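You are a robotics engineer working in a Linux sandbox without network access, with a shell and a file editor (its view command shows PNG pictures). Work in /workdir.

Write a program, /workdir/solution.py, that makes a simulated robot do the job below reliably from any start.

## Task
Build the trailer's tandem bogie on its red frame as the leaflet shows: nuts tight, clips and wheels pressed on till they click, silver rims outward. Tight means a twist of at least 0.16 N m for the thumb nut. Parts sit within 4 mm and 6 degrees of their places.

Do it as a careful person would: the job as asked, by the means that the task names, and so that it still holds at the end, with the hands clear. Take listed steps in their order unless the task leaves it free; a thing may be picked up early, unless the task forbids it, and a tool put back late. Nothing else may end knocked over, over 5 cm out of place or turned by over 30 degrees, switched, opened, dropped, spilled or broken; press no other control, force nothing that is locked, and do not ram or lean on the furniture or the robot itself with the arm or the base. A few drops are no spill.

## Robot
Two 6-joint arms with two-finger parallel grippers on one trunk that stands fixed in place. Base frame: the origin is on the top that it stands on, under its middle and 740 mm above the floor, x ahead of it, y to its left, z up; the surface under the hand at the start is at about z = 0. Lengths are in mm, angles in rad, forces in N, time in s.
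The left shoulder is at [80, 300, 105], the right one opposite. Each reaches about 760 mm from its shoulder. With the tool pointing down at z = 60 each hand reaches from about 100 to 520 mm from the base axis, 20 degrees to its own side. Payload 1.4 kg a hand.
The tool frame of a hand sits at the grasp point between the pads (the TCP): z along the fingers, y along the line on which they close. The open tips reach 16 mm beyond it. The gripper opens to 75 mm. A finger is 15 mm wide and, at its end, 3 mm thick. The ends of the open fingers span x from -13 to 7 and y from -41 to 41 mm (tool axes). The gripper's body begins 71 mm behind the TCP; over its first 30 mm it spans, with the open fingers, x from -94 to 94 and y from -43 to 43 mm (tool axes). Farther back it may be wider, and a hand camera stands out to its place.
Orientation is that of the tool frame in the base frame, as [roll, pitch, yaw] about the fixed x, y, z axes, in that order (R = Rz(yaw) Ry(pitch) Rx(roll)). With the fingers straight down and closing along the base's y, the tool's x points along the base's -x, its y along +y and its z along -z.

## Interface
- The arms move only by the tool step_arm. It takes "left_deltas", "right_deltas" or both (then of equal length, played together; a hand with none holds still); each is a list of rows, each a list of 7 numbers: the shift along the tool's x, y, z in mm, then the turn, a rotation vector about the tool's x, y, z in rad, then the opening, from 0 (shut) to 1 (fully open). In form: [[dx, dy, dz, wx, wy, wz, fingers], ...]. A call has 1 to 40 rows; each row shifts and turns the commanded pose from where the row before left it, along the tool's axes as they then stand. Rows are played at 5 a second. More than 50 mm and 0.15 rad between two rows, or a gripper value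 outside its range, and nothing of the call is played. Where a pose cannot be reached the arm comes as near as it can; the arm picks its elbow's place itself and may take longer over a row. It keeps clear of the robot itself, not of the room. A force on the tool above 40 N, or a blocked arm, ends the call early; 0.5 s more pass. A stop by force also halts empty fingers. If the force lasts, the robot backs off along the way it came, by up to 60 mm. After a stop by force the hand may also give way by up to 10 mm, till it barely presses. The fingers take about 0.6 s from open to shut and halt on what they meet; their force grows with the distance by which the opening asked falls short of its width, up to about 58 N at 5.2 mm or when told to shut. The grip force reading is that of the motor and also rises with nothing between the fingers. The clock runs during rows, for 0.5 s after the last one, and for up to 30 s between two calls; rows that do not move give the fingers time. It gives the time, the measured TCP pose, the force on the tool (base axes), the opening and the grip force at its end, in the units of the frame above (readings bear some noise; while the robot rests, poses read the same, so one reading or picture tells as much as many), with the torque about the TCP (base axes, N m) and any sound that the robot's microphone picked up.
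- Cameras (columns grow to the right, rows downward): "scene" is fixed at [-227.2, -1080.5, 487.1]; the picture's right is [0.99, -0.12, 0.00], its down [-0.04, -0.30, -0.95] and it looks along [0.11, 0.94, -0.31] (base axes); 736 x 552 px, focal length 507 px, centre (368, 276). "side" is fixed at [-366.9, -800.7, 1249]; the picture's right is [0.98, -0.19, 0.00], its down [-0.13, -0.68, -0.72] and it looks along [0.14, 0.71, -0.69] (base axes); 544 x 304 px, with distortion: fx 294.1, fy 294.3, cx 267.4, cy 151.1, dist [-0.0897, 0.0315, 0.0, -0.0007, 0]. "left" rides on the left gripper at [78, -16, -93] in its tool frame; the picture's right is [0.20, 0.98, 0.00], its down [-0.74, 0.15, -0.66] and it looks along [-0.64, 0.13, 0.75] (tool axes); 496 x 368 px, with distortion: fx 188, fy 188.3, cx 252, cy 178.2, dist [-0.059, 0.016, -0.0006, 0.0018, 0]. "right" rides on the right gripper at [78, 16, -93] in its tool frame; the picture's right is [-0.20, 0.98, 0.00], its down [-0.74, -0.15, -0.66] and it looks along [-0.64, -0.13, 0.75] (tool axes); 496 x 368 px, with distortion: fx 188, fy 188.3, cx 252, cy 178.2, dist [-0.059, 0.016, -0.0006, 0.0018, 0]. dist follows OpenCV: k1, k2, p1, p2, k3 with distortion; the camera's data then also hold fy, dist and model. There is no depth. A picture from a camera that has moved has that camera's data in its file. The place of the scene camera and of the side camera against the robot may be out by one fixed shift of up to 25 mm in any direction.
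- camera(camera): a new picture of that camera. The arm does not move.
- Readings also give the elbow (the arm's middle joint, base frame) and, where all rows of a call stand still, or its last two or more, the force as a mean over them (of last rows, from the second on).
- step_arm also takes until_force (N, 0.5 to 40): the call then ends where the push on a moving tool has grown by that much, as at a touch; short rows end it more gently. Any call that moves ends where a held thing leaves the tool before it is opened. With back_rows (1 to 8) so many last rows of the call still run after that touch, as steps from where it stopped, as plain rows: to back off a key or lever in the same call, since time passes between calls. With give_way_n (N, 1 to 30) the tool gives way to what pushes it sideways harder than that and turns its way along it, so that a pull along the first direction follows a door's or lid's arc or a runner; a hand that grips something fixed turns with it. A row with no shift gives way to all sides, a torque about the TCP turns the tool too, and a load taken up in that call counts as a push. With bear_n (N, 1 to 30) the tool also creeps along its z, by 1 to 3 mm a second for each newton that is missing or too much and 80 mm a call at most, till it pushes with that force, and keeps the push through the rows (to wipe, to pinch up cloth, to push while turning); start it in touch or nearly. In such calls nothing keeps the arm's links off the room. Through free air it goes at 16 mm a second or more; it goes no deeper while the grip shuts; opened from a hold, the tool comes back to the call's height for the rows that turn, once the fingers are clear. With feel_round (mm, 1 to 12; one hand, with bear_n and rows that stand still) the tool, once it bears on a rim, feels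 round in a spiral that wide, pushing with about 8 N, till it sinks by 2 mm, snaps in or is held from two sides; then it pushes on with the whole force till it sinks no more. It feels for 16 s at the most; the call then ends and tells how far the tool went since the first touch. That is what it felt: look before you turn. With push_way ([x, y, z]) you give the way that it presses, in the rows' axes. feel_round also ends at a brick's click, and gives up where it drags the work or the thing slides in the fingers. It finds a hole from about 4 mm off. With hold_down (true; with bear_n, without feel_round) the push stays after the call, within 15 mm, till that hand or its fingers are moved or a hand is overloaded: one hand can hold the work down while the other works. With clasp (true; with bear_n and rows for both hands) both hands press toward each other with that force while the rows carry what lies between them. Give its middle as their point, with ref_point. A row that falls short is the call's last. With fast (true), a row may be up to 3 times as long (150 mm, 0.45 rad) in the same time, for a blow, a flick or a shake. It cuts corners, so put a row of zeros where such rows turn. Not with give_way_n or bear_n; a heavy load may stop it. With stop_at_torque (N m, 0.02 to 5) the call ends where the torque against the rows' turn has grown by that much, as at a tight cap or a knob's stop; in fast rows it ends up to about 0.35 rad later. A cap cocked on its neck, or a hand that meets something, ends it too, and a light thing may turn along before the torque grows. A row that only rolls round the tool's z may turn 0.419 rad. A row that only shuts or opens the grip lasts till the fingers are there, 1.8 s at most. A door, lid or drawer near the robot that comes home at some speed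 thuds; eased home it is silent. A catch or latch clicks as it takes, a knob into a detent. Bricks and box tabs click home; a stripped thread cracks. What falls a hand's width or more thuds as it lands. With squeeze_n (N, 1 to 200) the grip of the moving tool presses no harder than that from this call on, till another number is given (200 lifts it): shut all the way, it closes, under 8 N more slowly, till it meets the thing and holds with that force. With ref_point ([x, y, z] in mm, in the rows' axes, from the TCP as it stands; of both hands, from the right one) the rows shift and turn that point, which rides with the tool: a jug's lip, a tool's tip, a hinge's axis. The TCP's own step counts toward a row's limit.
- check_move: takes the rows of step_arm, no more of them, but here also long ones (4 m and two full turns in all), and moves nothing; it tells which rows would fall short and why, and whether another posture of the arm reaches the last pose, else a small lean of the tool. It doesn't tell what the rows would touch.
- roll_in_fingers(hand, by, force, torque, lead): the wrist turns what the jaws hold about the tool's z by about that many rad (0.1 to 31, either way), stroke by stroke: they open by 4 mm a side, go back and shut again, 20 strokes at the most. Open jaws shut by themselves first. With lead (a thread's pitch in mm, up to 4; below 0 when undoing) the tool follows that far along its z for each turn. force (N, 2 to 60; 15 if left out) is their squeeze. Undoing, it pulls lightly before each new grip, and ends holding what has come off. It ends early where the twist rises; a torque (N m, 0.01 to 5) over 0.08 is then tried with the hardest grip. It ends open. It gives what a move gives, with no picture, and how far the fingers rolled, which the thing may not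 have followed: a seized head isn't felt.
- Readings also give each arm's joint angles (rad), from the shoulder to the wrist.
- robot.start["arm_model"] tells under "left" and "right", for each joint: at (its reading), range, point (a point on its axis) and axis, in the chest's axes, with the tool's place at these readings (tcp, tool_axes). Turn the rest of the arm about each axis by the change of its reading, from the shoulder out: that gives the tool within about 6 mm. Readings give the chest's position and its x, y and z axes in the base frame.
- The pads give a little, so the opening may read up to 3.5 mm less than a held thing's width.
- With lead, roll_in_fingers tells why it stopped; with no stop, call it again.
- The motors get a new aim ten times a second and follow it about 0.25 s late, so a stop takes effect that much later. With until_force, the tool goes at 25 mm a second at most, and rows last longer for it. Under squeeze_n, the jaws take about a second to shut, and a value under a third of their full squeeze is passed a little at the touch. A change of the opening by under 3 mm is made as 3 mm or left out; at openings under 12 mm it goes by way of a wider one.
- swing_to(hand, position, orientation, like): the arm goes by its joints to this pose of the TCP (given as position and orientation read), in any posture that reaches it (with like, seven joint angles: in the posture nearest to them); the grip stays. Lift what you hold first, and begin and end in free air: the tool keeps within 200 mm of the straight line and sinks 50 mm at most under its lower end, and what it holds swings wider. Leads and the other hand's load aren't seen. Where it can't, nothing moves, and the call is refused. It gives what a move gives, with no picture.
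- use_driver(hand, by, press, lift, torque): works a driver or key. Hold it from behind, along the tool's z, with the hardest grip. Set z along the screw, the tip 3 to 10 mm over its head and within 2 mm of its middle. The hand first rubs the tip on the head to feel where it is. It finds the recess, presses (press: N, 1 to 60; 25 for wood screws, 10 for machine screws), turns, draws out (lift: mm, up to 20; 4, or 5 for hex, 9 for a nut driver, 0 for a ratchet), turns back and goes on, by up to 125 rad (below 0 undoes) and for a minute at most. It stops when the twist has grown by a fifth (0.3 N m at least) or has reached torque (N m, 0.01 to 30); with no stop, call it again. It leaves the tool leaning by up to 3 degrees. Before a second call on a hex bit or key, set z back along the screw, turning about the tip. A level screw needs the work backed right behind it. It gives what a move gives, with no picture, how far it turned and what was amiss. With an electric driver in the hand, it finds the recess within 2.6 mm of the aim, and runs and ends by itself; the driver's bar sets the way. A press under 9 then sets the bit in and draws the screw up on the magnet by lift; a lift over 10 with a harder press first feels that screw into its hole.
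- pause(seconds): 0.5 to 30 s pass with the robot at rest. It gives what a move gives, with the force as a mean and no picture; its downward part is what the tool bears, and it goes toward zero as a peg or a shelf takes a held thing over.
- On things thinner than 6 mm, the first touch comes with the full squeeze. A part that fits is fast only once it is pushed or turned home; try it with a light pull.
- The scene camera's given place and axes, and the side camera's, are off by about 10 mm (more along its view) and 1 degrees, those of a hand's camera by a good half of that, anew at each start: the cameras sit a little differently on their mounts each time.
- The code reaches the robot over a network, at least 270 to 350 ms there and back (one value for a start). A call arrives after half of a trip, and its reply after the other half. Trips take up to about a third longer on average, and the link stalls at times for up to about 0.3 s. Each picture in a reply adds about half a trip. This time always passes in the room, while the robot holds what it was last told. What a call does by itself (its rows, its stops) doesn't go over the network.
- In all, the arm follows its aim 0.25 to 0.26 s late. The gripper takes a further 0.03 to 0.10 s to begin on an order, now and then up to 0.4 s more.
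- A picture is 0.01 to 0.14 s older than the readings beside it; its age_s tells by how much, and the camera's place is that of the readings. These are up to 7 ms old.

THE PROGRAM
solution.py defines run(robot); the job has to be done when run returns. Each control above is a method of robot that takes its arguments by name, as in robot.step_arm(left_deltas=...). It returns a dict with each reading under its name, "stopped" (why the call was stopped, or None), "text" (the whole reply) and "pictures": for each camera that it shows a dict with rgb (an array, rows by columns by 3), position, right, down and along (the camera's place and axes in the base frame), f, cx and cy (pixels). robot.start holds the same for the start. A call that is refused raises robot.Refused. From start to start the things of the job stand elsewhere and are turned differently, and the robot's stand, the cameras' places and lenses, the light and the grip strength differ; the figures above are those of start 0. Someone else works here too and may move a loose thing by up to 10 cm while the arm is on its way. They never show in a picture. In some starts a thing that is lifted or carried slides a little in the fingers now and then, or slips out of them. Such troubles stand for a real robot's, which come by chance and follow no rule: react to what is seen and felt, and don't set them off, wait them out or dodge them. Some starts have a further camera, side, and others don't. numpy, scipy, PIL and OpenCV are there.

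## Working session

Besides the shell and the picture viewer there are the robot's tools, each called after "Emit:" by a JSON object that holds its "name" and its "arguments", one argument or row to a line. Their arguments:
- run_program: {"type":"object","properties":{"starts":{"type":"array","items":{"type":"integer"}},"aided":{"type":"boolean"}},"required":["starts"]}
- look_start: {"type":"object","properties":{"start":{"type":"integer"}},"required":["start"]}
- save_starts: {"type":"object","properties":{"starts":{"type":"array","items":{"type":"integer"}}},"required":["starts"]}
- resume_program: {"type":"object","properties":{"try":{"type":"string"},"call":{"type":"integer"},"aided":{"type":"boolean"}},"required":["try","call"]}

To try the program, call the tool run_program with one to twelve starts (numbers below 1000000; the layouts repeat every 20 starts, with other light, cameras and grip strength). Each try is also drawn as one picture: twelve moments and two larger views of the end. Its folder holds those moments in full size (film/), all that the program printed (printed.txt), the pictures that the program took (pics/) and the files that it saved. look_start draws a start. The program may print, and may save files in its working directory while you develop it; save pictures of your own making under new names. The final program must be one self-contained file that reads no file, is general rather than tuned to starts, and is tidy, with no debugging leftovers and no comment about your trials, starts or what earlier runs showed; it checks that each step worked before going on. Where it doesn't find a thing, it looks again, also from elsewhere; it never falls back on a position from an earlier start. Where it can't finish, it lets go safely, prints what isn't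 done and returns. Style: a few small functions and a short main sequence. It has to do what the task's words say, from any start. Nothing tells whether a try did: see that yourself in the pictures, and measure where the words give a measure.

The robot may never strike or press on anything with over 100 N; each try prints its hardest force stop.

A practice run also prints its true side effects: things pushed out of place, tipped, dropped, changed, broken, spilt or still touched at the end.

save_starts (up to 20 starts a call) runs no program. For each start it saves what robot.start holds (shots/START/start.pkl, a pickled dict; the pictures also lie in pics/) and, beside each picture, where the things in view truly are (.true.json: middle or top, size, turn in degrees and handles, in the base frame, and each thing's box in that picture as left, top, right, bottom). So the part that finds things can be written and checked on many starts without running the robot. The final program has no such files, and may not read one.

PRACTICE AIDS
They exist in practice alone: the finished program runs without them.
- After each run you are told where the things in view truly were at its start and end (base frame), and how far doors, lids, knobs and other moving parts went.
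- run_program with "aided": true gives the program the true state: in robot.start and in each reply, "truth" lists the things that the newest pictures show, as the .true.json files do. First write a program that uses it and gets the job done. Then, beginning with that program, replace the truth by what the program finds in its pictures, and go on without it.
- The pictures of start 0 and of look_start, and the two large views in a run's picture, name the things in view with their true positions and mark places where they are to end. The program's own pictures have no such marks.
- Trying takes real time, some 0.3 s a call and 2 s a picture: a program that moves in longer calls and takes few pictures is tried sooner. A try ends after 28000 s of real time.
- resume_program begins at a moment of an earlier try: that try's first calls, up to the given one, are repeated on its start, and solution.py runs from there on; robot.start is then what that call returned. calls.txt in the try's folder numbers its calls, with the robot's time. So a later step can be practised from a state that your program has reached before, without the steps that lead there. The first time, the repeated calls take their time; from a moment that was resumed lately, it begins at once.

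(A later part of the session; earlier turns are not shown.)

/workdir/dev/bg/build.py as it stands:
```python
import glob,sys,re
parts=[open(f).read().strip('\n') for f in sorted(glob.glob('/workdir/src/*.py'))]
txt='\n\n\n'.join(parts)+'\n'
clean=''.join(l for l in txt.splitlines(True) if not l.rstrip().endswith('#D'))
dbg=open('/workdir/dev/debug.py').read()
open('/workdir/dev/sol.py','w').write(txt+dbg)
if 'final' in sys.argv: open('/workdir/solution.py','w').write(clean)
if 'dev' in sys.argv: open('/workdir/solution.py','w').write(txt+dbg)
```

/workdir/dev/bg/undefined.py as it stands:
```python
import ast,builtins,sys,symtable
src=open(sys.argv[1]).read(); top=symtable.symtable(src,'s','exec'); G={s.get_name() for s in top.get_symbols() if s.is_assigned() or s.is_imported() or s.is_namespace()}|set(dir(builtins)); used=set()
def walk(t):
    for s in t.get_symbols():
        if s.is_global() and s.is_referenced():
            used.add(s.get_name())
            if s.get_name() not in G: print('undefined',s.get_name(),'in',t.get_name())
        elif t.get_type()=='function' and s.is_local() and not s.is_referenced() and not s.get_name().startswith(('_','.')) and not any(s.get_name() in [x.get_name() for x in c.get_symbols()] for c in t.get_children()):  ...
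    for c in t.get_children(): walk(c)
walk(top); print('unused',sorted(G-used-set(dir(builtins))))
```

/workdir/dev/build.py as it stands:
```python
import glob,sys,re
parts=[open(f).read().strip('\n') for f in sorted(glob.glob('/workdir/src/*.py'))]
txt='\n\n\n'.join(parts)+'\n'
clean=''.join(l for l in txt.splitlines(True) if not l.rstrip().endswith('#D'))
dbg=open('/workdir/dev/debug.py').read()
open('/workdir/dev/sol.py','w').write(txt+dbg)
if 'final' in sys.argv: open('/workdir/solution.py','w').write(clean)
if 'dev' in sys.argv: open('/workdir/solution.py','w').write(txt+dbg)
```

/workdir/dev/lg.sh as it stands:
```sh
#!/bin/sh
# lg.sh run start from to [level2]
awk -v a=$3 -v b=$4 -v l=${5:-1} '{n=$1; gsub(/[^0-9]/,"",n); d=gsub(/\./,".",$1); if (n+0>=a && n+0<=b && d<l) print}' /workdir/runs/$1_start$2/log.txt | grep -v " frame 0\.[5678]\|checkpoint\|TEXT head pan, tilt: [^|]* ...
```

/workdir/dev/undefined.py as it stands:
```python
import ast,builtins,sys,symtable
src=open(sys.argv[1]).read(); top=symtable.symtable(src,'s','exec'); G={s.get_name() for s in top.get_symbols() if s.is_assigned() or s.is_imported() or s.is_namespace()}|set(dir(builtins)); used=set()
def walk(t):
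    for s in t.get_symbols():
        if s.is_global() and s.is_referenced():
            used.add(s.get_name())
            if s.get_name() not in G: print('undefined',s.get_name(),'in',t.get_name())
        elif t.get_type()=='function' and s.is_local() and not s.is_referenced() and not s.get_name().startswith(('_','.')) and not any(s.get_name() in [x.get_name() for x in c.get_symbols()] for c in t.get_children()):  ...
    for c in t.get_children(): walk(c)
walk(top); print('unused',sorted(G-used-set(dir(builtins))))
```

Emit:
{"name": "run_program", "arguments": {
  "starts": [206,226,246,266,286,306,205,209,210,214],
  "aided": true
}}

```text
start 206: the program ran to its end; ended at 853 s after 429 calls; force stops 0; side effects: none; picture: runs/057_start206/film.png
truly, at the start (base frame, mm): bogie frame middle [241.0, -81.0, 35.0], turned 119.0 degrees; leaf spring middle [639.0, 328.0, 15.0], turned 83.0 degrees; clamp washer middle [441.0, 5.0, 4.0], turned -55.0 degrees; leaf spring middle [463.0, 96.0, 20.0], turned -48.0 degrees; clamp washer middle [602.0, 224.0, 4.0], turned 79.0 degrees; axle middle [435.0, -324.0, 23.0], turned -101.0 degrees; axle middle [482.0, -333.0, 23.0], turned -101.0 degrees; thumb nut middle [403.0, 323.0, 6.0], turned 139.0 degrees; thumb nut middle [277.0, 71.0, 6.0], turned -49.0 degrees; trailer wheel middle [280.0, 207.0, 50.0], turned -64.0 degrees; trailer wheel middle [264.0, -287.0, 50.0], turned -91.0 degrees; trailer wheel middle [305.0, 155.0, 50.0], turned -64.0 degrees; trailer wheel middle [263.0, -345.0, 50.0], turned -91.0 degrees; axle clip middle [348.0, 393.0, 7.0], turned -159.0 degrees; axle clip middle [396.0, 69.0, 7.0], turned 102.0 degrees; axle clip middle [370.0, -243.0, 7.0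], turned -114.0 degrees
truly, at the end (base frame, mm): bogie frame middle [241.0, -81.0, 35.0], turned 119.0 degrees; leaf spring middle [257.0, -112.0, 51.0], turned 119.0 degrees; clamp washer middle [257.0, -112.0, 56.0], turned -53.0 degrees; leaf spring middle [225.0, -52.0, 51.0], turned -61.0 degrees; clamp washer middle [225.0, -52.0, 56.0], turned -69.0 degrees; axle middle [435.0, -324.0, 23.0], turned -101.0 degrees; axle middle [482.0, -333.0, 23.0], turned -101.0 degrees; thumb nut middle [225.0, -52.0, 65.0], turned 63.0 degrees; thumb nut middle [277.0, 71.0, 6.0], turned -49.0 degrees; trailer wheel middle [280.0, 207.0, 50.0], turned -64.0 degrees; trailer wheel middle [264.0, -287.0, 50.0], turned -91.0 degrees; trailer wheel middle [305.0, 155.0, 50.0], turned -64.0 degrees; trailer wheel middle [263.0, -345.0, 50.0], turned -91.0 degrees; axle clip middle [348.0, 393.0, 7.0], turned -159.0 degrees; axle clip middle [396.0, 69.0, 7.0], turned 102.0 degrees; axle clip middle [370.0, -243.0, 7.0], turned -114.0 degrees
cpu 160 calls 429 troubles 0

start 226: the program ran to its end; ended at 1007 s after 485 calls; force stops 0; side effects: none; picture: runs/057_start226/film.png
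truly, at the start (base frame, mm): bogie frame middle [241.0, -81.0, 35.0], turned 119.0 degrees; leaf spring middle [639.0, 328.0, 15.0], turned 83.0 degrees; clamp washer middle [441.0, 5.0, 4.0], turned -55.0 degrees; leaf spring middle [463.0, 96.0, 20.0], turned -48.0 degrees; clamp washer middle [602.0, 224.0, 4.0], turned 79.0 degrees; axle middle [435.0, -324.0, 23.0], turned -101.0 degrees; axle middle [482.0, -333.0, 23.0], turned -101.0 degrees; thumb nut middle [403.0, 323.0, 6.0], turned 139.0 degrees; trailer wheel middle [280.0, 207.0, 50.0], turned -64.0 degrees; trailer wheel middle [264.0, -287.0, 50.0], turned -91.0 degrees; trailer wheel middle [305.0, 155.0, 50.0], turned -64.0 degrees; trailer wheel middle [263.0, -345.0, 50.0], turned -91.0 degrees; axle clip middle [348.0, 393.0, 7.0], turned -159.0 degrees; axle clip middle [396.0, 69.0, 7.0], turned 102.0 degrees; axle clip middle [370.0, -243.0, 7.0], turned -114.0 degrees; axle clip middle [495.0, -160.0, 7.0], turned -59.0 degrees
truly, at the end (base frame, mm): bogie frame middle [241.0, -81.0, 35.0], turned 119.0 degrees; leaf spring middle [224.0, -52.0, 51.0], turned -61.0 degrees; clamp washer middle [258.0, -110.0, 56.0], turned 170.0 degrees; leaf spring middle [258.0, -111.0, 51.0], turned 120.0 degrees; clamp washer middle [225.0, -52.0, 56.0], turned -70.0 degrees; axle middle [435.0, -324.0, 23.0], turned -101.0 degrees; axle middle [482.0, -333.0, 23.0], turned -101.0 degrees; thumb nut middle [225.0, -52.0, 65.0], turned 58.0 degrees; thumb nut middle [277.0, 71.0, 6.0], turned -49.0 degrees; trailer wheel middle [280.0, 207.0, 50.0], turned -57.0 degrees; trailer wheel middle [264.0, -287.0, 50.0], turned -91.0 degrees; trailer wheel middle [305.0, 155.0, 50.0], turned -56.0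 degrees; trailer wheel middle [263.0, -345.0, 50.0], turned -91.0 degrees; axle clip middle [348.0, 393.0, 7.0], turned -159.0 degrees; axle clip middle [303.0, 108.0, 7.0], turned 126.0 degrees; axle clip middle [370.0, -243.0, 7.0], turned -114.0 degrees
Step 3 didn't work: stopped in row 6 (left hand): the held thing left the tool; the commanded pose is now the measured one
Step 8 didn't work: the grip on the leaf spring is wrong
cpu 172 calls 485 troubles 2

start 246: the program ran to its end; ended at 896 s after 440 calls; force stops 0; side effects: none; picture: runs/057_start246/film.png
truly, at the start (base frame, mm): bogie frame middle [241.0, -81.0, 35.0], turned 119.0 degrees; leaf spring middle [639.0, 328.0, 15.0], turned 83.0 degrees; clamp washer middle [441.0, 5.0, 4.0], turned -55.0 degrees; leaf spring middle [463.0, 96.0, 20.0], turned -48.0 degrees; clamp washer middle [602.0, 224.0, 4.0], turned 79.0 degrees; axle middle [435.0, -324.0, 23.0], turned -101.0 degrees; axle middle [482.0, -333.0, 23.0], turned -101.0 degrees; thumb nut middle [403.0, 323.0, 6.0], turned 139.0 degrees; thumb nut middle [277.0, 71.0, 6.0], turned -49.0 degrees; trailer wheel middle [280.0, 207.0, 50.0], turned -64.0 degrees; trailer wheel middle [264.0, -287.0, 50.0], turned -91.0 degrees; trailer wheel middle [305.0, 155.0, 50.0], turned -64.0 degrees; trailer wheel middle [263.0, -345.0, 50.0], turned -91.0 degrees; axle clip middle [348.0, 393.0, 7.0], turned -159.0 degrees; axle clip middle [396.0, 69.0, 7.0], turned 102.0 degrees; axle clip middle [370.0, -243.0, 7.0], turned -114.0 degrees
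truly, at the end (base frame, mm): bogie frame middle [241.0, -81.0, 35.0], turned 119.0 degrees; leaf spring middle [257.0, -111.0, 51.0], turned 119.0 degrees; clamp washer middle [257.0, -111.0, 56.0], turned -54.0 degrees; leaf spring middle [225.0, -52.0, 51.0], turned -61.0 degrees; clamp washer middle [224.0, -52.0, 56.0], turned 50.0 degrees; axle middle [435.0, -324.0, 23.0], turned -101.0 degrees; axle middle [482.0, -333.0, 23.0], turned -101.0 degrees; thumb nut middle [225.0, -52.0, 65.0], turned 32.0 degrees; thumb nut middle [277.0, 71.0, 6.0], turned -49.0 degrees; trailer wheel middle [280.0, 207.0, 50.0], turned -64.0 degrees; trailer wheel middle [264.0, -287.0, 50.0], turned -91.0 degrees; trailer wheel middle [305.0, 155.0, 50.0], turned -64.0 degrees; trailer wheel middle [263.0, -345.0, 50.0], turned -91.0 degrees; axle clip middle [348.0, 393.0, 7.0], turned -159.0 degrees; axle clip middle [396.0, 69.0, 7.0], turned 102.0 degrees; axle clip middle [370.0, -243.0, 7.0], turned -114.0 degrees
Step 13 didn't work: stopped in row 6 (left hand): the held thing left the tool; the commanded pose is now the measured one
cpu 163 calls 440 troubles 1

start 266: the program ran to its end; ended at 867 s after 425 calls; force stops 0; side effects: none; picture: runs/057_start266/film.png
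truly, at the start (base frame, mm): bogie frame middle [241.0, -81.0, 35.0], turned 119.0 degrees; leaf spring middle [639.0, 328.0, 15.0], turned 83.0 degrees; clamp washer middle [441.0, 5.0, 4.0], turned -55.0 degrees; leaf spring middle [463.0, 96.0, 20.0], turned -48.0 degrees; clamp washer middle [602.0, 224.0, 4.0], turned 79.0 degrees; axle middle [435.0, -324.0, 23.0], turned -101.0 degrees; axle middle [482.0, -333.0, 23.0], turned -101.0 degrees; thumb nut middle [403.0, 323.0, 6.0], turned 139.0 degrees; thumb nut middle [277.0, 71.0, 6.0], turned -49.0 degrees; trailer wheel middle [280.0, 207.0, 50.0], turned -64.0 degrees; trailer wheel middle [264.0, -287.0, 50.0], turned -91.0 degrees; trailer wheel middle [305.0, 155.0, 50.0], turned -64.0 degrees; trailer wheel middle [263.0, -345.0, 50.0], turned -91.0 degrees; axle clip middle [348.0, 393.0, 7.0], turned -159.0 degrees; axle clip middle [396.0, 69.0, 7.0], turned 102.0 degrees; axle clip middle [370.0, -243.0, 7.0], turned -114.0 degrees
truly, at the end (base frame, mm): bogie frame middle [241.0, -81.0, 35.0], turned 119.0 degrees; leaf spring middle [258.0, -111.0, 51.0], turned 119.0 degrees; clamp washer middle [257.0, -111.0, 56.0], turned 169.0 degrees; leaf spring middle [225.0, -51.0, 51.0], turned -61.0 degrees; clamp washer middle [224.0, -52.0, 56.0], turned 38.0 degrees; axle middle [435.0, -324.0, 23.0], turned -101.0 degrees; axle middle [482.0, -333.0, 23.0], turned -101.0 degrees; thumb nut middle [225.0, -52.0, 65.0], turned 172.0 degrees; thumb nut middle [277.0, 71.0, 6.0], turned -49.0 degrees; trailer wheel middle [280.0, 207.0, 50.0], turned -64.0 degrees; trailer wheel middle [264.0, -287.0, 50.0], turned -91.0 degrees; trailer wheel middle [305.0, 155.0, 50.0], turned -64.0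 degrees; trailer wheel middle [263.0, -345.0, 50.0], turned -91.0 degrees; axle clip middle [348.0, 393.0, 7.0], turned -159.0 degrees; axle clip middle [396.0, 69.0, 7.0], turned 102.0 degrees; axle clip middle [370.0, -243.0, 7.0], turned -114.0 degrees
cpu 157 calls 425 troubles 0

start 286: the program ran to its end; ended at 864 s after 419 calls; force stops 0; side effects: none; picture: runs/057_start286/film.png
truly, at the start (base frame, mm): bogie frame middle [241.0, -81.0, 35.0], turned 119.0 degrees; leaf spring middle [639.0, 328.0, 15.0], turned 83.0 degrees; clamp washer middle [441.0, 5.0, 4.0], turned -55.0 degrees; leaf spring middle [463.0, 96.0, 20.0], turned -48.0 degrees; clamp washer middle [602.0, 224.0, 4.0], turned 79.0 degrees; axle middle [435.0, -324.0, 23.0], turned -101.0 degrees; axle middle [482.0, -333.0, 23.0], turned -101.0 degrees; thumb nut middle [403.0, 323.0, 6.0], turned 139.0 degrees; trailer wheel middle [280.0, 207.0, 50.0], turned -64.0 degrees; trailer wheel middle [264.0, -287.0, 50.0], turned -91.0 degrees; trailer wheel middle [305.0, 155.0, 50.0], turned -64.0 degrees; trailer wheel middle [263.0, -345.0, 50.0], turned -91.0 degrees; axle clip middle [348.0, 393.0, 7.0], turned -159.0 degrees; axle clip middle [396.0, 69.0, 7.0], turned 102.0 degrees; axle clip middle [370.0, -243.0, 7.0], turned -114.0 degrees; axle clip middle [495.0, -160.0, 7.0], turned -59.0 degrees
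truly, at the end (base frame, mm): bogie frame middle [241.0, -81.0, 35.0], turned 119.0 degrees; leaf spring middle [257.0, -111.0, 51.0], turned 119.0 degrees; clamp washer middle [257.0, -111.0, 56.0], turned -52.0 degrees; leaf spring middle [225.0, -51.0, 51.0], turned -62.0 degrees; clamp washer middle [224.0, -52.0, 56.0], turned 49.0 degrees; axle middle [435.0, -324.0, 23.0], turned -101.0 degrees; axle middle [482.0, -333.0, 23.0], turned -101.0 degrees; thumb nut middle [225.0, -52.0, 65.0], turned 123.0 degrees; thumb nut middle [277.0, 71.0, 6.0], turned -49.0 degrees; trailer wheel middle [280.0, 207.0, 50.0], turned -64.0 degrees; trailer wheel middle [264.0, -287.0, 50.0], turned -91.0 degrees; trailer wheel middle [305.0, 155.0, 50.0], turned -64.0 degrees; trailer wheel middle [263.0, -345.0, 50.0], turned -91.0 degrees; axle clip middle [348.0, 393.0, 7.0], turned -159.0 degrees; axle clip middle [396.0, 69.0, 7.0], turned 102.0 degrees; axle clip middle [370.0, -243.0, 7.0], turned -114.0 degrees
cpu 162 calls 419 troubles 0

start 306: the program ran to its end; ended at 855 s after 418 calls; force stops 0; side effects: none; picture: runs/057_start306/film.png
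truly, at the start (base frame, mm): bogie frame middle [241.0, -81.0, 35.0], turned 119.0 degrees; leaf spring middle [639.0, 328.0, 15.0], turned 83.0 degrees; clamp washer middle [441.0, 5.0, 4.0], turned -55.0 degrees; leaf spring middle [463.0, 96.0, 20.0], turned -48.0 degrees; clamp washer middle [602.0, 224.0, 4.0], turned 79.0 degrees; axle middle [435.0, -324.0, 23.0], turned -101.0 degrees; axle middle [482.0, -333.0, 23.0], turned -101.0 degrees; thumb nut middle [403.0, 323.0, 6.0], turned 139.0 degrees; trailer wheel middle [280.0, 207.0, 50.0], turned -64.0 degrees; trailer wheel middle [264.0, -287.0, 50.0], turned -91.0 degrees; trailer wheel middle [305.0, 155.0, 50.0], turned -64.0 degrees; trailer wheel middle [263.0, -345.0, 50.0], turned -91.0 degrees; axle clip middle [348.0, 393.0, 7.0], turned -159.0 degrees; axle clip middle [396.0, 69.0, 7.0], turned 102.0 degrees; axle clip middle [370.0, -243.0, 7.0], turned -114.0 degrees; axle clip middle [495.0, -160.0, 7.0], turned -59.0 degrees
truly, at the end (base frame, mm): bogie frame middle [241.0, -81.0, 35.0], turned 119.0 degrees; leaf spring middle [258.0, -111.0, 51.0], turned 119.0 degrees; clamp washer middle [258.0, -111.0, 56.0], turned 165.0 degrees; leaf spring middle [225.0, -52.0, 51.0], turned -60.0 degrees; clamp washer middle [225.0, -51.0, 56.0], turned -69.0 degrees; axle middle [435.0, -324.0, 23.0], turned -101.0 degrees; axle middle [482.0, -333.0, 23.0], turned -101.0 degrees; thumb nut middle [225.0, -52.0, 65.0], turned -90.0 degrees; thumb nut middle [277.0, 71.0, 6.0], turned -49.0 degrees; trailer wheel middle [280.0, 207.0, 50.0], turned -64.0 degrees; trailer wheel middle [264.0, -287.0, 50.0], turned -91.0 degrees; trailer wheel middle [305.0, 155.0, 50.0], turned -64.0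 degrees; trailer wheel middle [263.0, -345.0, 50.0], turned -91.0 degrees; axle clip middle [348.0, 393.0, 7.0], turned -159.0 degrees; axle clip middle [396.0, 69.0, 7.0], turned 102.0 degrees; axle clip middle [370.0, -243.0, 7.0], turned -114.0 degrees
cpu 157 calls 418 troubles 0

start 205: the program ran to its end; ended at 857 s after 484 calls; force stops 0; side effects: none; picture: runs/057_start205/film.png
truly, at the start (base frame, mm): bogie frame middle [401.0, 66.0, 35.0], turned -82.0 degrees; leaf spring middle [404.0, 571.0, 11.0], turned -178.0 degrees; clamp washer middle [581.0, 464.0, 4.0], turned -99.0 degrees; leaf spring middle [253.0, 555.0, 7.0], turned 174.0 degrees; clamp washer middle [519.0, 197.0, 4.0], turned -149.0 degrees; axle middle [508.0, -227.0, 16.0], turned -174.0 degrees; axle middle [308.0, -56.0, 16.0], turned 170.0 degrees; thumb nut middle [425.0, 180.0, 6.0], turned 129.0 degrees; thumb nut middle [141.0, 218.0, 6.0], turned 106.0 degrees; trailer wheel middle [318.0, 289.0, 50.0], turned -95.0 degrees; trailer wheel middle [278.0, -145.0, 50.0], turned -121.0 degrees; trailer wheel middle [313.0, 231.0, 50.0], turned -95.0 degrees; trailer wheel middle [249.0, -195.0, 50.0], turned -121.0 degrees; axle clip middle [367.0, 422.0, 7.0], turned -153.0 degrees; axle clip middle [406.0, 257.0, 7.0], turned 47.0 degrees; axle clip middle [186.0, 80.0, 7.0], turned -25.0 degrees
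truly, at the end (base frame, mm): bogie frame middle [401.0, 66.0, 35.0], turned -82.0 degrees; leaf spring middle [397.0, 100.0, 51.0], turned 98.0 degrees; clamp washer middle [406.0, 33.0, 56.0], turned -171.0 degrees; leaf spring middle [406.0, 33.0, 51.0], turned -82.0 degrees; axle middle [508.0, -227.0, 16.0], turned -174.0 degrees; axle middle [308.0, -56.0, 16.0], turned 170.0 degrees; thumb nut middle [396.0, 100.0, 65.0], turned 162.0 degrees; thumb nut middle [141.0, 218.0, 6.0], turned 106.0 degrees; trailer wheel middle [318.0, 289.0, 50.0], turned -95.0 degrees; trailer wheel middle [278.0, -145.0, 50.0], turned -121.0 degrees; trailer wheel middle [313.0, 231.0, 50.0], turned -95.0 degrees; trailer wheel middle [249.0, -195.0, 50.0], turned -121.0 degrees; axle clip middle [367.0, 422.0, 7.0], turned -153.0 degrees; axle clip middle [406.0, 257.0, 7.0], turned 47.0 degrees; axle clip middle [186.0, 80.0, 7.0], turned -25.0 degrees; axle clip middle [157.0, 348.0, 7.0], turned -159.0 degrees
cpu 167 calls 484 troubles 0

start 209: the program ran to its end; ended at 876 s after 403 calls; force stops 0; side effects: none; picture: runs/057_start209/film.png
truly, at the start (base frame, mm): bogie frame middle [254.0, -120.0, 35.0], turned 80.0 degrees; leaf spring middle [287.0, 301.0, 11.0], turned -105.0 degrees; clamp washer middle [530.0, -97.0, 4.0], turned 117.0 degrees; leaf spring middle [546.0, 118.0, 7.0], turned 170.0 degrees; clamp washer middle [406.0, 183.0, 4.0], turned 145.0 degrees; axle middle [432.0, -283.0, 23.0], turned -69.0 degrees; axle middle [477.0, -266.0, 23.0], turned -69.0 degrees; thumb nut middle [293.0, 28.0, 6.0], turned -37.0 degrees; thumb nut middle [565.0, 229.0, 6.0], turned -138.0 degrees; trailer wheel middle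 [284.0, 194.0, 50.0], turned -107.0 degrees; trailer wheel middle [294.0, -292.0, 50.0], turned -87.0 degrees; trailer wheel middle [268.0, 139.0, 50.0], turned -107.0 degrees; trailer wheel middle [297.0, -350.0, 50.0], turned -87.0 degrees; axle clip middle [468.0, 213.0, 17.0], turned 47.0 degrees; axle clip middle [359.0, 54.0, 7.0], turned 114.0 degrees; axle clip middle [408.0, 224.0, 7.0], turned 154.0 degrees
truly, at the end (base frame, mm): bogie frame middle [254.0, -120.0, 35.0], turned 80.0 degrees; leaf spring middle [259.0, -87.0, 51.0], turned -100.0 degrees; clamp washer middle [248.0, -154.0, 56.0], turned 26.0 degrees; leaf spring middle [248.0, -154.0, 51.0], turned 81.0 degrees; clamp washer middle [260.0, -87.0, 56.0], turned -107.0 degrees; axle middle [432.0, -283.0, 23.0], turned -69.0 degrees; axle middle [477.0, -266.0, 23.0], turned -69.0 degrees; thumb nut middle [249.0, -154.0, 65.0], turned 156.0 degrees; trailer wheel middle [284.0, 194.0, 50.0], turned -107.0 degrees; trailer wheel middle [294.0, -292.0, 50.0], turned -87.0 degrees; trailer wheel middle [268.0, 139.0, 50.0], turned -107.0 degrees; trailer wheel middle [297.0, -350.0, 50.0], turned -87.0 degrees; axle clip middle [468.0, 213.0, 17.0], turned 47.0 degrees; axle clip middle [359.0, 54.0, 7.0], turned 114.0 degrees; axle clip middle [408.0, 224.0, 7.0], turned 154.0 degrees; wheel cradle middle [295.0, -321.0, 11.0], turned -87.0 degrees
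cpu 163 calls 403 troubles 0

start 210: the program ran to its end; ended at 862 s after 413 calls; force stops 0; side effects: none; picture: runs/057_start210/film.png
truly, at the start (base frame, mm): bogie frame middle [370.0, -70.0, 35.0], turned -90.0 degrees; leaf spring middle [320.0, 358.0, 7.0], turned -69.0 degrees; leaf spring middle [270.0, 255.0, 15.0], turned 90.0 degrees; clamp washer middle [365.0, 70.0, 4.0], turned 159.0 degrees; axle middle [450.0, -401.0, 16.0], turned -144.0 degrees; axle middle [620.0, -345.0, 16.0], turned -103.0 degrees; thumb nut middle [305.0, -153.0, 6.0], turned 87.0 degrees; thumb nut middle [520.0, 279.0, 6.0], turned 114.0 degrees; trailer wheel middle [223.0, 143.0, 50.0], turned -73.0 degrees; trailer wheel middle [276.0, -256.0, 50.0], turned -65.0 degrees; trailer wheel middle [240.0, 88.0, 50.0], turned -73.0 degrees; trailer wheel middle [300.0, -309.0, 50.0], turned -65.0 degrees; axle clip middle [421.0, 330.0, 7.0], turned -165.0 degrees; spring rest middle [347.0, 279.0, 12.0], turned -98.0 degrees; axle rest middle [475.0, -295.0, 13.0], turned -90.0 degrees; wheel cradle middle [288.0, -283.0, 11.0], turned -65.0 degrees
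truly, at the end (base frame, mm): bogie frame middle [370.0, -70.0, 35.0], turned -90.0 degrees; leaf spring middle [370.0, -36.0, 51.0], turned 90.0 degrees; leaf spring middle [371.0, -104.0, 51.0], turned -90.0 degrees; clamp washer middle [370.0, -36.0, 56.0], turned 161.0 degrees; axle middle [450.0, -401.0, 16.0], turned -144.0 degrees; axle middle [620.0, -345.0, 16.0], turned -103.0 degrees; thumb nut middle [370.0, -104.0, 65.0], turned 34.0 degrees; thumb nut middle [520.0, 279.0, 6.0], turned 114.0 degrees; trailer wheel middle [223.0, 143.0, 50.0], turned -73.0 degrees; trailer wheel middle [276.0, -256.0, 50.0], turned -65.0 degrees; trailer wheel middle [240.0, 88.0, 50.0], turned -73.0 degrees; trailer wheel middle [300.0, -309.0, 50.0], turned -65.0 degrees; axle clip middle [316.0, 22.0, 7.0], turned -81.0 degrees; axle clip middle [537.0, 202.0, 7.0], turned 53.0 degrees; axle clip middle [421.0, 330.0, 7.0], turned -165.0 degrees; axle clip middle [205.0, -41.0, 7.0], turned 136.0 degrees
Step 8 didn't work: the washer isn't where it was
cpu 153 calls 413 troubles 1

start 214: the program ran to its end; ended at 852 s after 417 calls; force stops 0; side effects: none; picture: runs/057_start214/film.png
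truly, at the start (base frame, mm): bogie frame middle [198.0, -22.0, 35.0], turned 178.0 degrees; leaf spring middle [324.0, 462.0, 11.0], turned 177.0 degrees; clamp washer middle [425.0, 161.0, 8.0], turned -85.0 degrees; leaf spring middle [506.0, 360.0, 13.0], turned 82.0 degrees; axle middle [348.0, 2.0, 16.0], turned -85.0 degrees; axle middle [393.0, -308.0, 16.0], turned -36.0 degrees; thumb nut middle [321.0, 180.0, 6.0], turned 71.0 degrees; trailer wheel middle [256.0, 312.0, 50.0], turned -117.0 degrees; trailer wheel middle [345.0, -151.0, 50.0], turned -74.0 degrees; trailer wheel middle [230.0, 260.0, 50.0], turned -117.0 degrees; trailer wheel middle [361.0, -206.0, 50.0], turned -74.0 degrees; axle clip middle [465.0, 482.0, 7.0], turned -89.0 degrees; axle clip middle [352.0, 294.0, 7.0], turned -39.0 degrees; axle clip middle [489.0, 275.0, 17.0], turned 88.0 degrees; axle clip middle [572.0, 330.0, 7.0], turned 41.0 degrees; spring rest middle [422.0, 397.0, 12.0], turned -86.0 degrees
truly, at the end (base frame, mm): bogie frame middle [198.0, -22.0, 35.0], turned 178.0 degrees; leaf spring middle [165.0, -21.0, 51.0], turned -1.0 degrees; clamp washer middle [232.0, -23.0, 56.0], turned 108.0 degrees; leaf spring middle [232.0, -23.0, 51.0], turned -1.0 degrees; axle middle [348.0, 2.0, 16.0], turned -85.0 degrees; axle middle [393.0, -308.0, 16.0], turned -36.0 degrees; thumb nut middle [246.0, 194.0, 6.0], turned 5.0 degrees; thumb nut middle [164.0, -21.0, 65.0], turned -120.0 degrees; trailer wheel middle [256.0, 312.0, 50.0], turned -117.0 degrees; trailer wheel middle [345.0, -151.0, 50.0], turned -74.0 degrees; trailer wheel middle [230.0, 260.0, 50.0], turned -117.0 degrees; trailer wheel middle [361.0, -206.0, 50.0], turned -74.0 degrees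; model toolbox middle [285.0, -438.0, 16.0], turned -90.0 degrees; tail lamp middle [292.0, -500.0, 20.0], turned -90.0 degrees; model fire extinguisher middle [290.0, -385.0, 22.0], turned -90.0 degrees; tail lamp middle [292.0, -540.0, 20.0], turned -90.0 degrees
cpu 163 calls 417 troubles 0
```

```bash
cd /workdir/dev; for s in 206 226 246 266 286 306; do echo "== $s"; grep -n "picking\|gripped\|TROUBLE\|hover leaf\|inspect leaf" ../runs/057_start$s/log.txt | sed 's/np.float64//g; s/np.//g' | awk 'NR<=34' | grep -A2 -B0 "picking\|TROUBLE" | grep -v "^--" | cut -d: -f2- | grep -v "picking [0-9]\.[0-9] \|hover\|inspect" | cut -c1-130 | head -12; done; W=170 ./lg.sh 057 226 55 240 | grep -v "route\|arrived\|settle\|creep\|play\|raw\|wake\|resync\|checkpoint" | head -60
```

```text
== 206
[68] gripped -0.8 13.2 [-0.4  0.  -0.6]
[92] picking inf 10.8 True Grip(width=(17.0), mounts=False_, slant=(-0.2617993877991494))
[97] picking inf 12.0 True Grip(width=(21.5), mounts=False_, slant=(-0.2617993877991494))
[107] gripped 0.4 15.9 [-0.   0.   0.6]
[137] gripped 1.4 15.9 [-0.9  0.   1.2]
[166] gripped -0.3 13.2 [-0.6  0.  -0.3]
[207] gripped 1.8 15.6 [-0.2  0.   1.8]
[250] gripped 0.2 15.6 [-0.2  0.   0.4]
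[292] gripped 2.0 22.2 [-0.6  0.   2. ]
== 226
[68] gripped -1.1 13.2 [-0.4  0.  -0.8]
[70] TROUBLE stopped in row 6 (left hand): the held thing left the tool; the commanded pose is now the measured one
[95] gripped -1.4 11.5 [0.4 0.  0.8]
[120] gripped 1.8 16.2 [-1.6  0.   1.2]
[150] gripped -1.3 13.2 [-1.   0.  -0.3]
[173] picking inf 10.5 True Grip(width=(17.0), mounts=False_, slant=(-0.2617993877991494))
[181] picking 11.1 7.1 False Grip(width=(12.0), mounts=False_, slant=0)
[199] gripped 1.5 2.2 [1.4 0.  0.4]
[200] TROUBLE the grip on the leaf spring is wrong
[202] picking 19.2 14.6 True Grip(width=(17.0), mounts=False_, slant=(-0.2617993877991494))
[218] gripped -0.9 13.2 [-0.7  0.  -0.6]
== 246
[72] gripped -0.7 13.2 [-0.1  0.  -0.7]
[98] picking 15.9 11.9 False Grip(width=(12.0), mounts=False_, slant=0)
[102] picking 16.8 12.8 False Grip(width=(12.0), mounts=False_, slant=0)
[110] gripped 0.2 12.9 [-0.1  0.   0.2]
[132] gripped -0.5 16.2 [ 0.3  0.  -0.7]
[161] gripped -0.7 13.2 [-0.6  0.  -0.7]
[203] gripped 2.1 15.6 [0.  0.  2.1]
[240] gripped 1.6 15.6 [0.  0.  1.8]
[277] gripped 1.6 23.4 [-0.8  0.   2. ]
[279] TROUBLE stopped in row 6 (left hand): the held thing left the tool; the commanded pose is now the measured one
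[305] gripped 0.9 22.5 [0.2 0.  0.9]
== 266
[70] gripped -0.5 13.2 [ 0.   0.  -0.7]
[94] picking inf 11.8 True Grip(width=(19.0), mounts=False, slant=(0.2617993877991494))
[98] picking inf 12.1 True Grip(width=(21.5), mounts=False_, slant=(-0.2617993877991494))
[111] gripped -0.5 16.0 [0.4 0.  1.3]
[138] gripped 1.5 16.1 [-0.7  0.   1.4]
[171] gripped 0.6 13.2 [0.2 0.  1.2]
[206] gripped 2.2 16.0 [-0.6  0.   2.2]
[257] gripped 1.4 16.1 [0.5 0.  1.4]
[298] gripped 1.1 23.7 [-0.   0.   1.2]
== 286
[71] gripped -1.2 13.3 [0.8 0.  0.5]
[95] picking inf 19.6 True Grip(width=(12.0), mounts=False_, slant=0)
[99] picking 10.6 6.6 False Grip(width=(12.0), mounts=False_, slant=0)
[112] gripped 1.6 12.7 [0.5 0.  1.2]
[136] gripped 0.1 13.3 [-0.3  0.   0.1]
[169] gripped 0.2 13.3 [-0.3  0.   0.2]
[206] gripped 1.9 15.6 [-0.6  0.   1.8]
[251] gripped 1.3 15.6 [0.3 0.  1.3]
[286] gripped 1.3 23.7 [0.2 0.  1.3]
== 306
[71] gripped -1.6 13.2 [-0.1  0.  -0.9]
[95] picking inf 11.1 True Grip(width=(17.0), mounts=False_, slant=(-0.2617993877991494))
[100] picking inf 11.2 True Grip(width=(21.5), mounts=False_, slant=(-0.2617993877991494))
[109] gripped -0.6 16.0 [-0.3  0.  -0.5]
[134] gripped 2.4 16.0 [-2.2  0.   1.9]
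[163] gripped -0.2 13.2 [-0.   0.  -0.2]
[198] gripped 1.9 16.4 [-0.7  0.   1.8]
[242] gripped 0.0 15.5 [-0.6  0.   0.4]
[281] gripped 1.1 23.5 [-0.1  0.   1.2]
[57] inspect leaf spring left (463.1,99.3,19.4 yaw -47 z [-0.38, 0.02, 0.92]) 0.75 [-0.9 -1.2 -0.1]
[57] choose leaf spring [[6.5, 4.1], [60.0, 60.0]] stops 0 [0. 0.] 0 1
[57] picking 2.5 -1.5 False Grip(width=np.float64(14.0), mounts=np.True_, slant=0)
[60] hover leaf spring 0.69 [-0.1 1. 0.8] [0.2 0.2 0.4] (460.3,100.2,28.0 yaw -133 z [0.38, -0.02, -0.92])
[68] gripped -1.1 13.2 [-0.4 0. -0.8]
[69] TEXT stopped in row 6 (left hand): the held thing left the tool
[70] TROUBLE stopped in row 6 (left hand): the held thing left the tool
[79] likely leaf spring (463.0,100.3,20.2 yaw -47 z [-0.38, 0.01, 0.92]) 4 [('(423.3,129.8,9.2 yaw 154 z [-0.8, 0.46, 0.38])', np.float64(0.51))]
[79] searched leaf spring [('(638.9,335.0,13.1 yaw 84 z [0.11, -0.8, 0.59])', np.float64(0.62)), ('(424.0,129.5,7.3 yaw -164 z [-0.87, 0.49, -0.0])', np.float64(0.68))]
[79] choose leaf spring [[60.0, 60.0], [34.6, 34.7]] stops 400 [0. 0.] 1 0
[79] picking 0.0 -4.0 False Grip(width=np.float64(12.0), mounts=np.False_, slant=0)
[84] inspect leaf spring left (423.9,129.2,7.3 yaw 130 z [-0.87, 0.49, -0.01]) 0.76 [-0.1 -0.2 0. ]
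[84] choose leaf spring [[60.0, 60.0], [34.6, 34.7]] stops 400 [0. 0.] 1 0
[84] picking 0.0 -4.0 False Grip(width=np.float64(12.0), mounts=np.False_, slant=0)
[88] hover leaf spring 0.72 [-0.3 -0.2 -0.4] [-0.1 0.1 0.2] (428.7,127.7,19.4 yaw -119 z [0.01, -0.01, -1.0])
[95] gripped -1.4 11.5 [0.4 0. 0.8]
[95] drop inf 34.6 (270.0,330.0,7.3 yaw -100 z [0.17, 0.98, 0.0]) 0.0
[98] load 0.79 [0.3 0. -0.3] [0.5 -0.1 0.3] 11.5
[107] choose leaf spring [[60.0, 60.0], [18.3, 18.4]] stops 355 [0. 0.] 1 0
[107] picking 0.8 -3.2 False Grip(width=np.float64(16.5), mounts=np.False_, slant=0)
[111] inspect leaf spring left (269.3,330.4,5.3 yaw 104 z [0.18, 0.98, -0.0]) 0.81 [0.9 0.5 -2. ]
[111] choose leaf spring [[60.0, 60.0], [18.3, 18.4]] stops 355 [0. 0.] 1 0
[111] picking 0.8 -3.2 False Grip(width=np.float64(16.5), mounts=np.False_, slant=0)
[113] hover leaf spring 0.59 [-0.2 -0.5 0.1] [0.2 0.2 0.1] (221.0,357.3,15.2 yaw -101 z [-0.09, -0.49, -0.87])
[120] gripped 1.8 16.2 [-1.6 0. 1.2]
[120] drop inf 17.8 (170.0,70.0,11.0 yaw 0 z [0.0, 0.0, 1.0]) 2.0
[123] load 0.85 [1.6 0.4 1.3] [0.1 -0.2 0.1] 16.0
[132] choose leaf spring [[60.0, 60.0], [1.7, 1.8]] stops 0 [0. 0.] 1 0
[132] picking 0.6 -3.4 False Grip(width=np.float64(14.0), mounts=np.True_, slant=0)
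[139] inspect leaf spring right (158.7,71.0,10.4 yaw 179 z [0.0, -0.0, 1.0]) 0.75 [-7.4 -0. -0.6]
[139] choose leaf spring [[60.0, 60.0], [1.4, 1.5]] stops 0 [0. 0.] 1 0
[139] picking 0.3 -3.7 False Grip(width=np.float64(14.0), mounts=np.True_, slant=0)
[143] hover leaf spring 0.69 [-0.3 -0.4 -0.6] [0.2 -0.5 0. ] (158.8,72.0,19.4 yaw -91 z [-0.0, 0.0, -1.0])
[150] gripped -1.3 13.2 [-1. 0. -0.3]
[153] load 0.75 [1. -0.3 -1.8] [-0.3 0.5 -0.2] 13.2
[169] led in leaf spring 0 0 5.7 [-0.7 -0.5 2.4] [-0.3, -1.6, 7.1] (260.2,-108.6,61.7 yaw -151 z [0.01, -0.0, -1.0])
[173] SEATED leaf spring 0 (0.56, [-0.0, -0.0, 1.0]) (0.5, [1.0, 0.0, 4.0])
[173] choose leaf spring [[60.0]] stops 446 [0.] 0 1
[173] picking inf 10.5 True Grip(width=np.float64(17.0), mounts=np.False_, slant=np.float64(-0.2617993877991494))
[181] inspect leaf spring left (637.1,334.6,17.3 yaw -97 z [0.11, -0.81, 0.58]) 0.66 [-1.8 -0.4 4.2]
[181] choose leaf spring [[47.4]] stops 446 [0.] 0 1
[181] picking 11.1 7.1 False Grip(width=np.float64(12.0), mounts=np.False_, slant=0)
[189] hover leaf spring 0.55 [-0.2 0.4 -0.2] [-0. -0.1 0.2] (630.4,344.0,24.3 yaw -153 z [0.58, -0.42, -0.7])
[199] gripped 1.5 2.2 [1.4 0. 0.4]
[200] TROUBLE the grip on the leaf spring is wrong
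[202] choose leaf spring [[55.5]] stops 446 [0.] 0 1
[202] picking 19.2 14.6 True Grip(width=np.float64(17.0), mounts=np.False_, slant=np.float64(-0.2617993877991494))
[206] inspect leaf spring left (638.1,327.4,15.1 yaw 92 z [0.07, 0.02, 1.0]) 0.71 [1.2 -7.5 -2. ]
[206] choose leaf spring [[7.5]] stops 0 [0.] 0 1
[206] picking 1.2 -2.8 False Grip(width=np.float64(14.0), mounts=np.True_, slant=0)
[210] hover leaf spring 0.57 [0.1 0.1 -0.6] [-0. 0.4 0.2] (631.7,327.3,22.4 yaw -177 z [0.59, 0.01, -0.81])
[218] gripped -0.9 13.2 [-0.7 0. -0.6]
[222] load 0.75 [2. 0.1 -1.4] [-0. -0.3 0.2] 13.2
[237] led in leaf spring 1 0 7.5 [-0.4 0.4 0.7] [1.4, -0.9, 1.8] (228.6,-47.8,64.6 yaw 30 z [-0.56, -0.32, -0.76])
```

```bash
cd /workdir/dev; echo '{"troubles":16,"calls":2400,"flat":0}' > config.json; python build.py final; cd ..; awk 'length>120' solution.py | wc -l; grep -n "#D\| log(\|open(\|pickle\|truth\|checkpoint\|troubled\|traceback" solution.py; cd dev; python undefined.py ../solution.py | grep -v "unused local"; cd ..; mkdir -p src_058; cp src/* src_058/; cp solution.py src_058/solution_final.txt; md5sum solution.py; diff src_056/solution_final.txt solution.py
```

```text
0
unused ['AXLE_HEIGHT', 'run']
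d2c1bbf970e32e8d36882dfc95e8ee61  solution.py
1575c1575
<         options.append((cost[0, g, k] + 5 * abs(slant) + g // 2 * 2, arm, tools[0, g, k], grasp))
---
>         options.append((cost[0, g, k] + 45 * slant ** 2 + g // 2 * 2, arm, tools[0, g, k], grasp))
1632a1633
>     cost += 10 * ramp((above(bench.terrain, rays) < 0).sum(1), 1, 5)
1771a1773,1782
> def least_quality(bench, part, found):
>     """How well a part has to fit from close by. A stud or an edge can look much like a washer on its rim."""
>     kind, at_seat = part.kind, bench.seat_under(found) is not None
>     if kind is WASHER and abs(found.pose[2, 2]) < .7:
>         return 1 if at_seat else SURE
>     if part.quality >= SURE and length(place(found.pose) - place(part.pose)) < 8:
>         return .3
>     return SURE if kind is WASHER else .42 if at_seat or kind is WHEEL else bench.standard
> 
> 
1780,1783c1791,1792
<     at_seat = bench.seat_under(found) is not None
<     as_expected = part.quality >= SURE and length(place(found.pose) - point) < 8
<     least = SURE if kind is WASHER else .3 if as_expected else .42 if at_seat or kind is WHEEL else bench.standard
<     if not distinct([found], [] if at_seat else bench.things(part), least):
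---
>     others = bench.things(part) if bench.seat_under(found) is None else []
>     if not distinct([found], others, least_quality(bench, part, found)):
1842c1851
<             if part.tries > 2:
---
>             if part.tries > 4:
1843a1853,1854
>             if part.seen_by:
>                 bench.trim()
```

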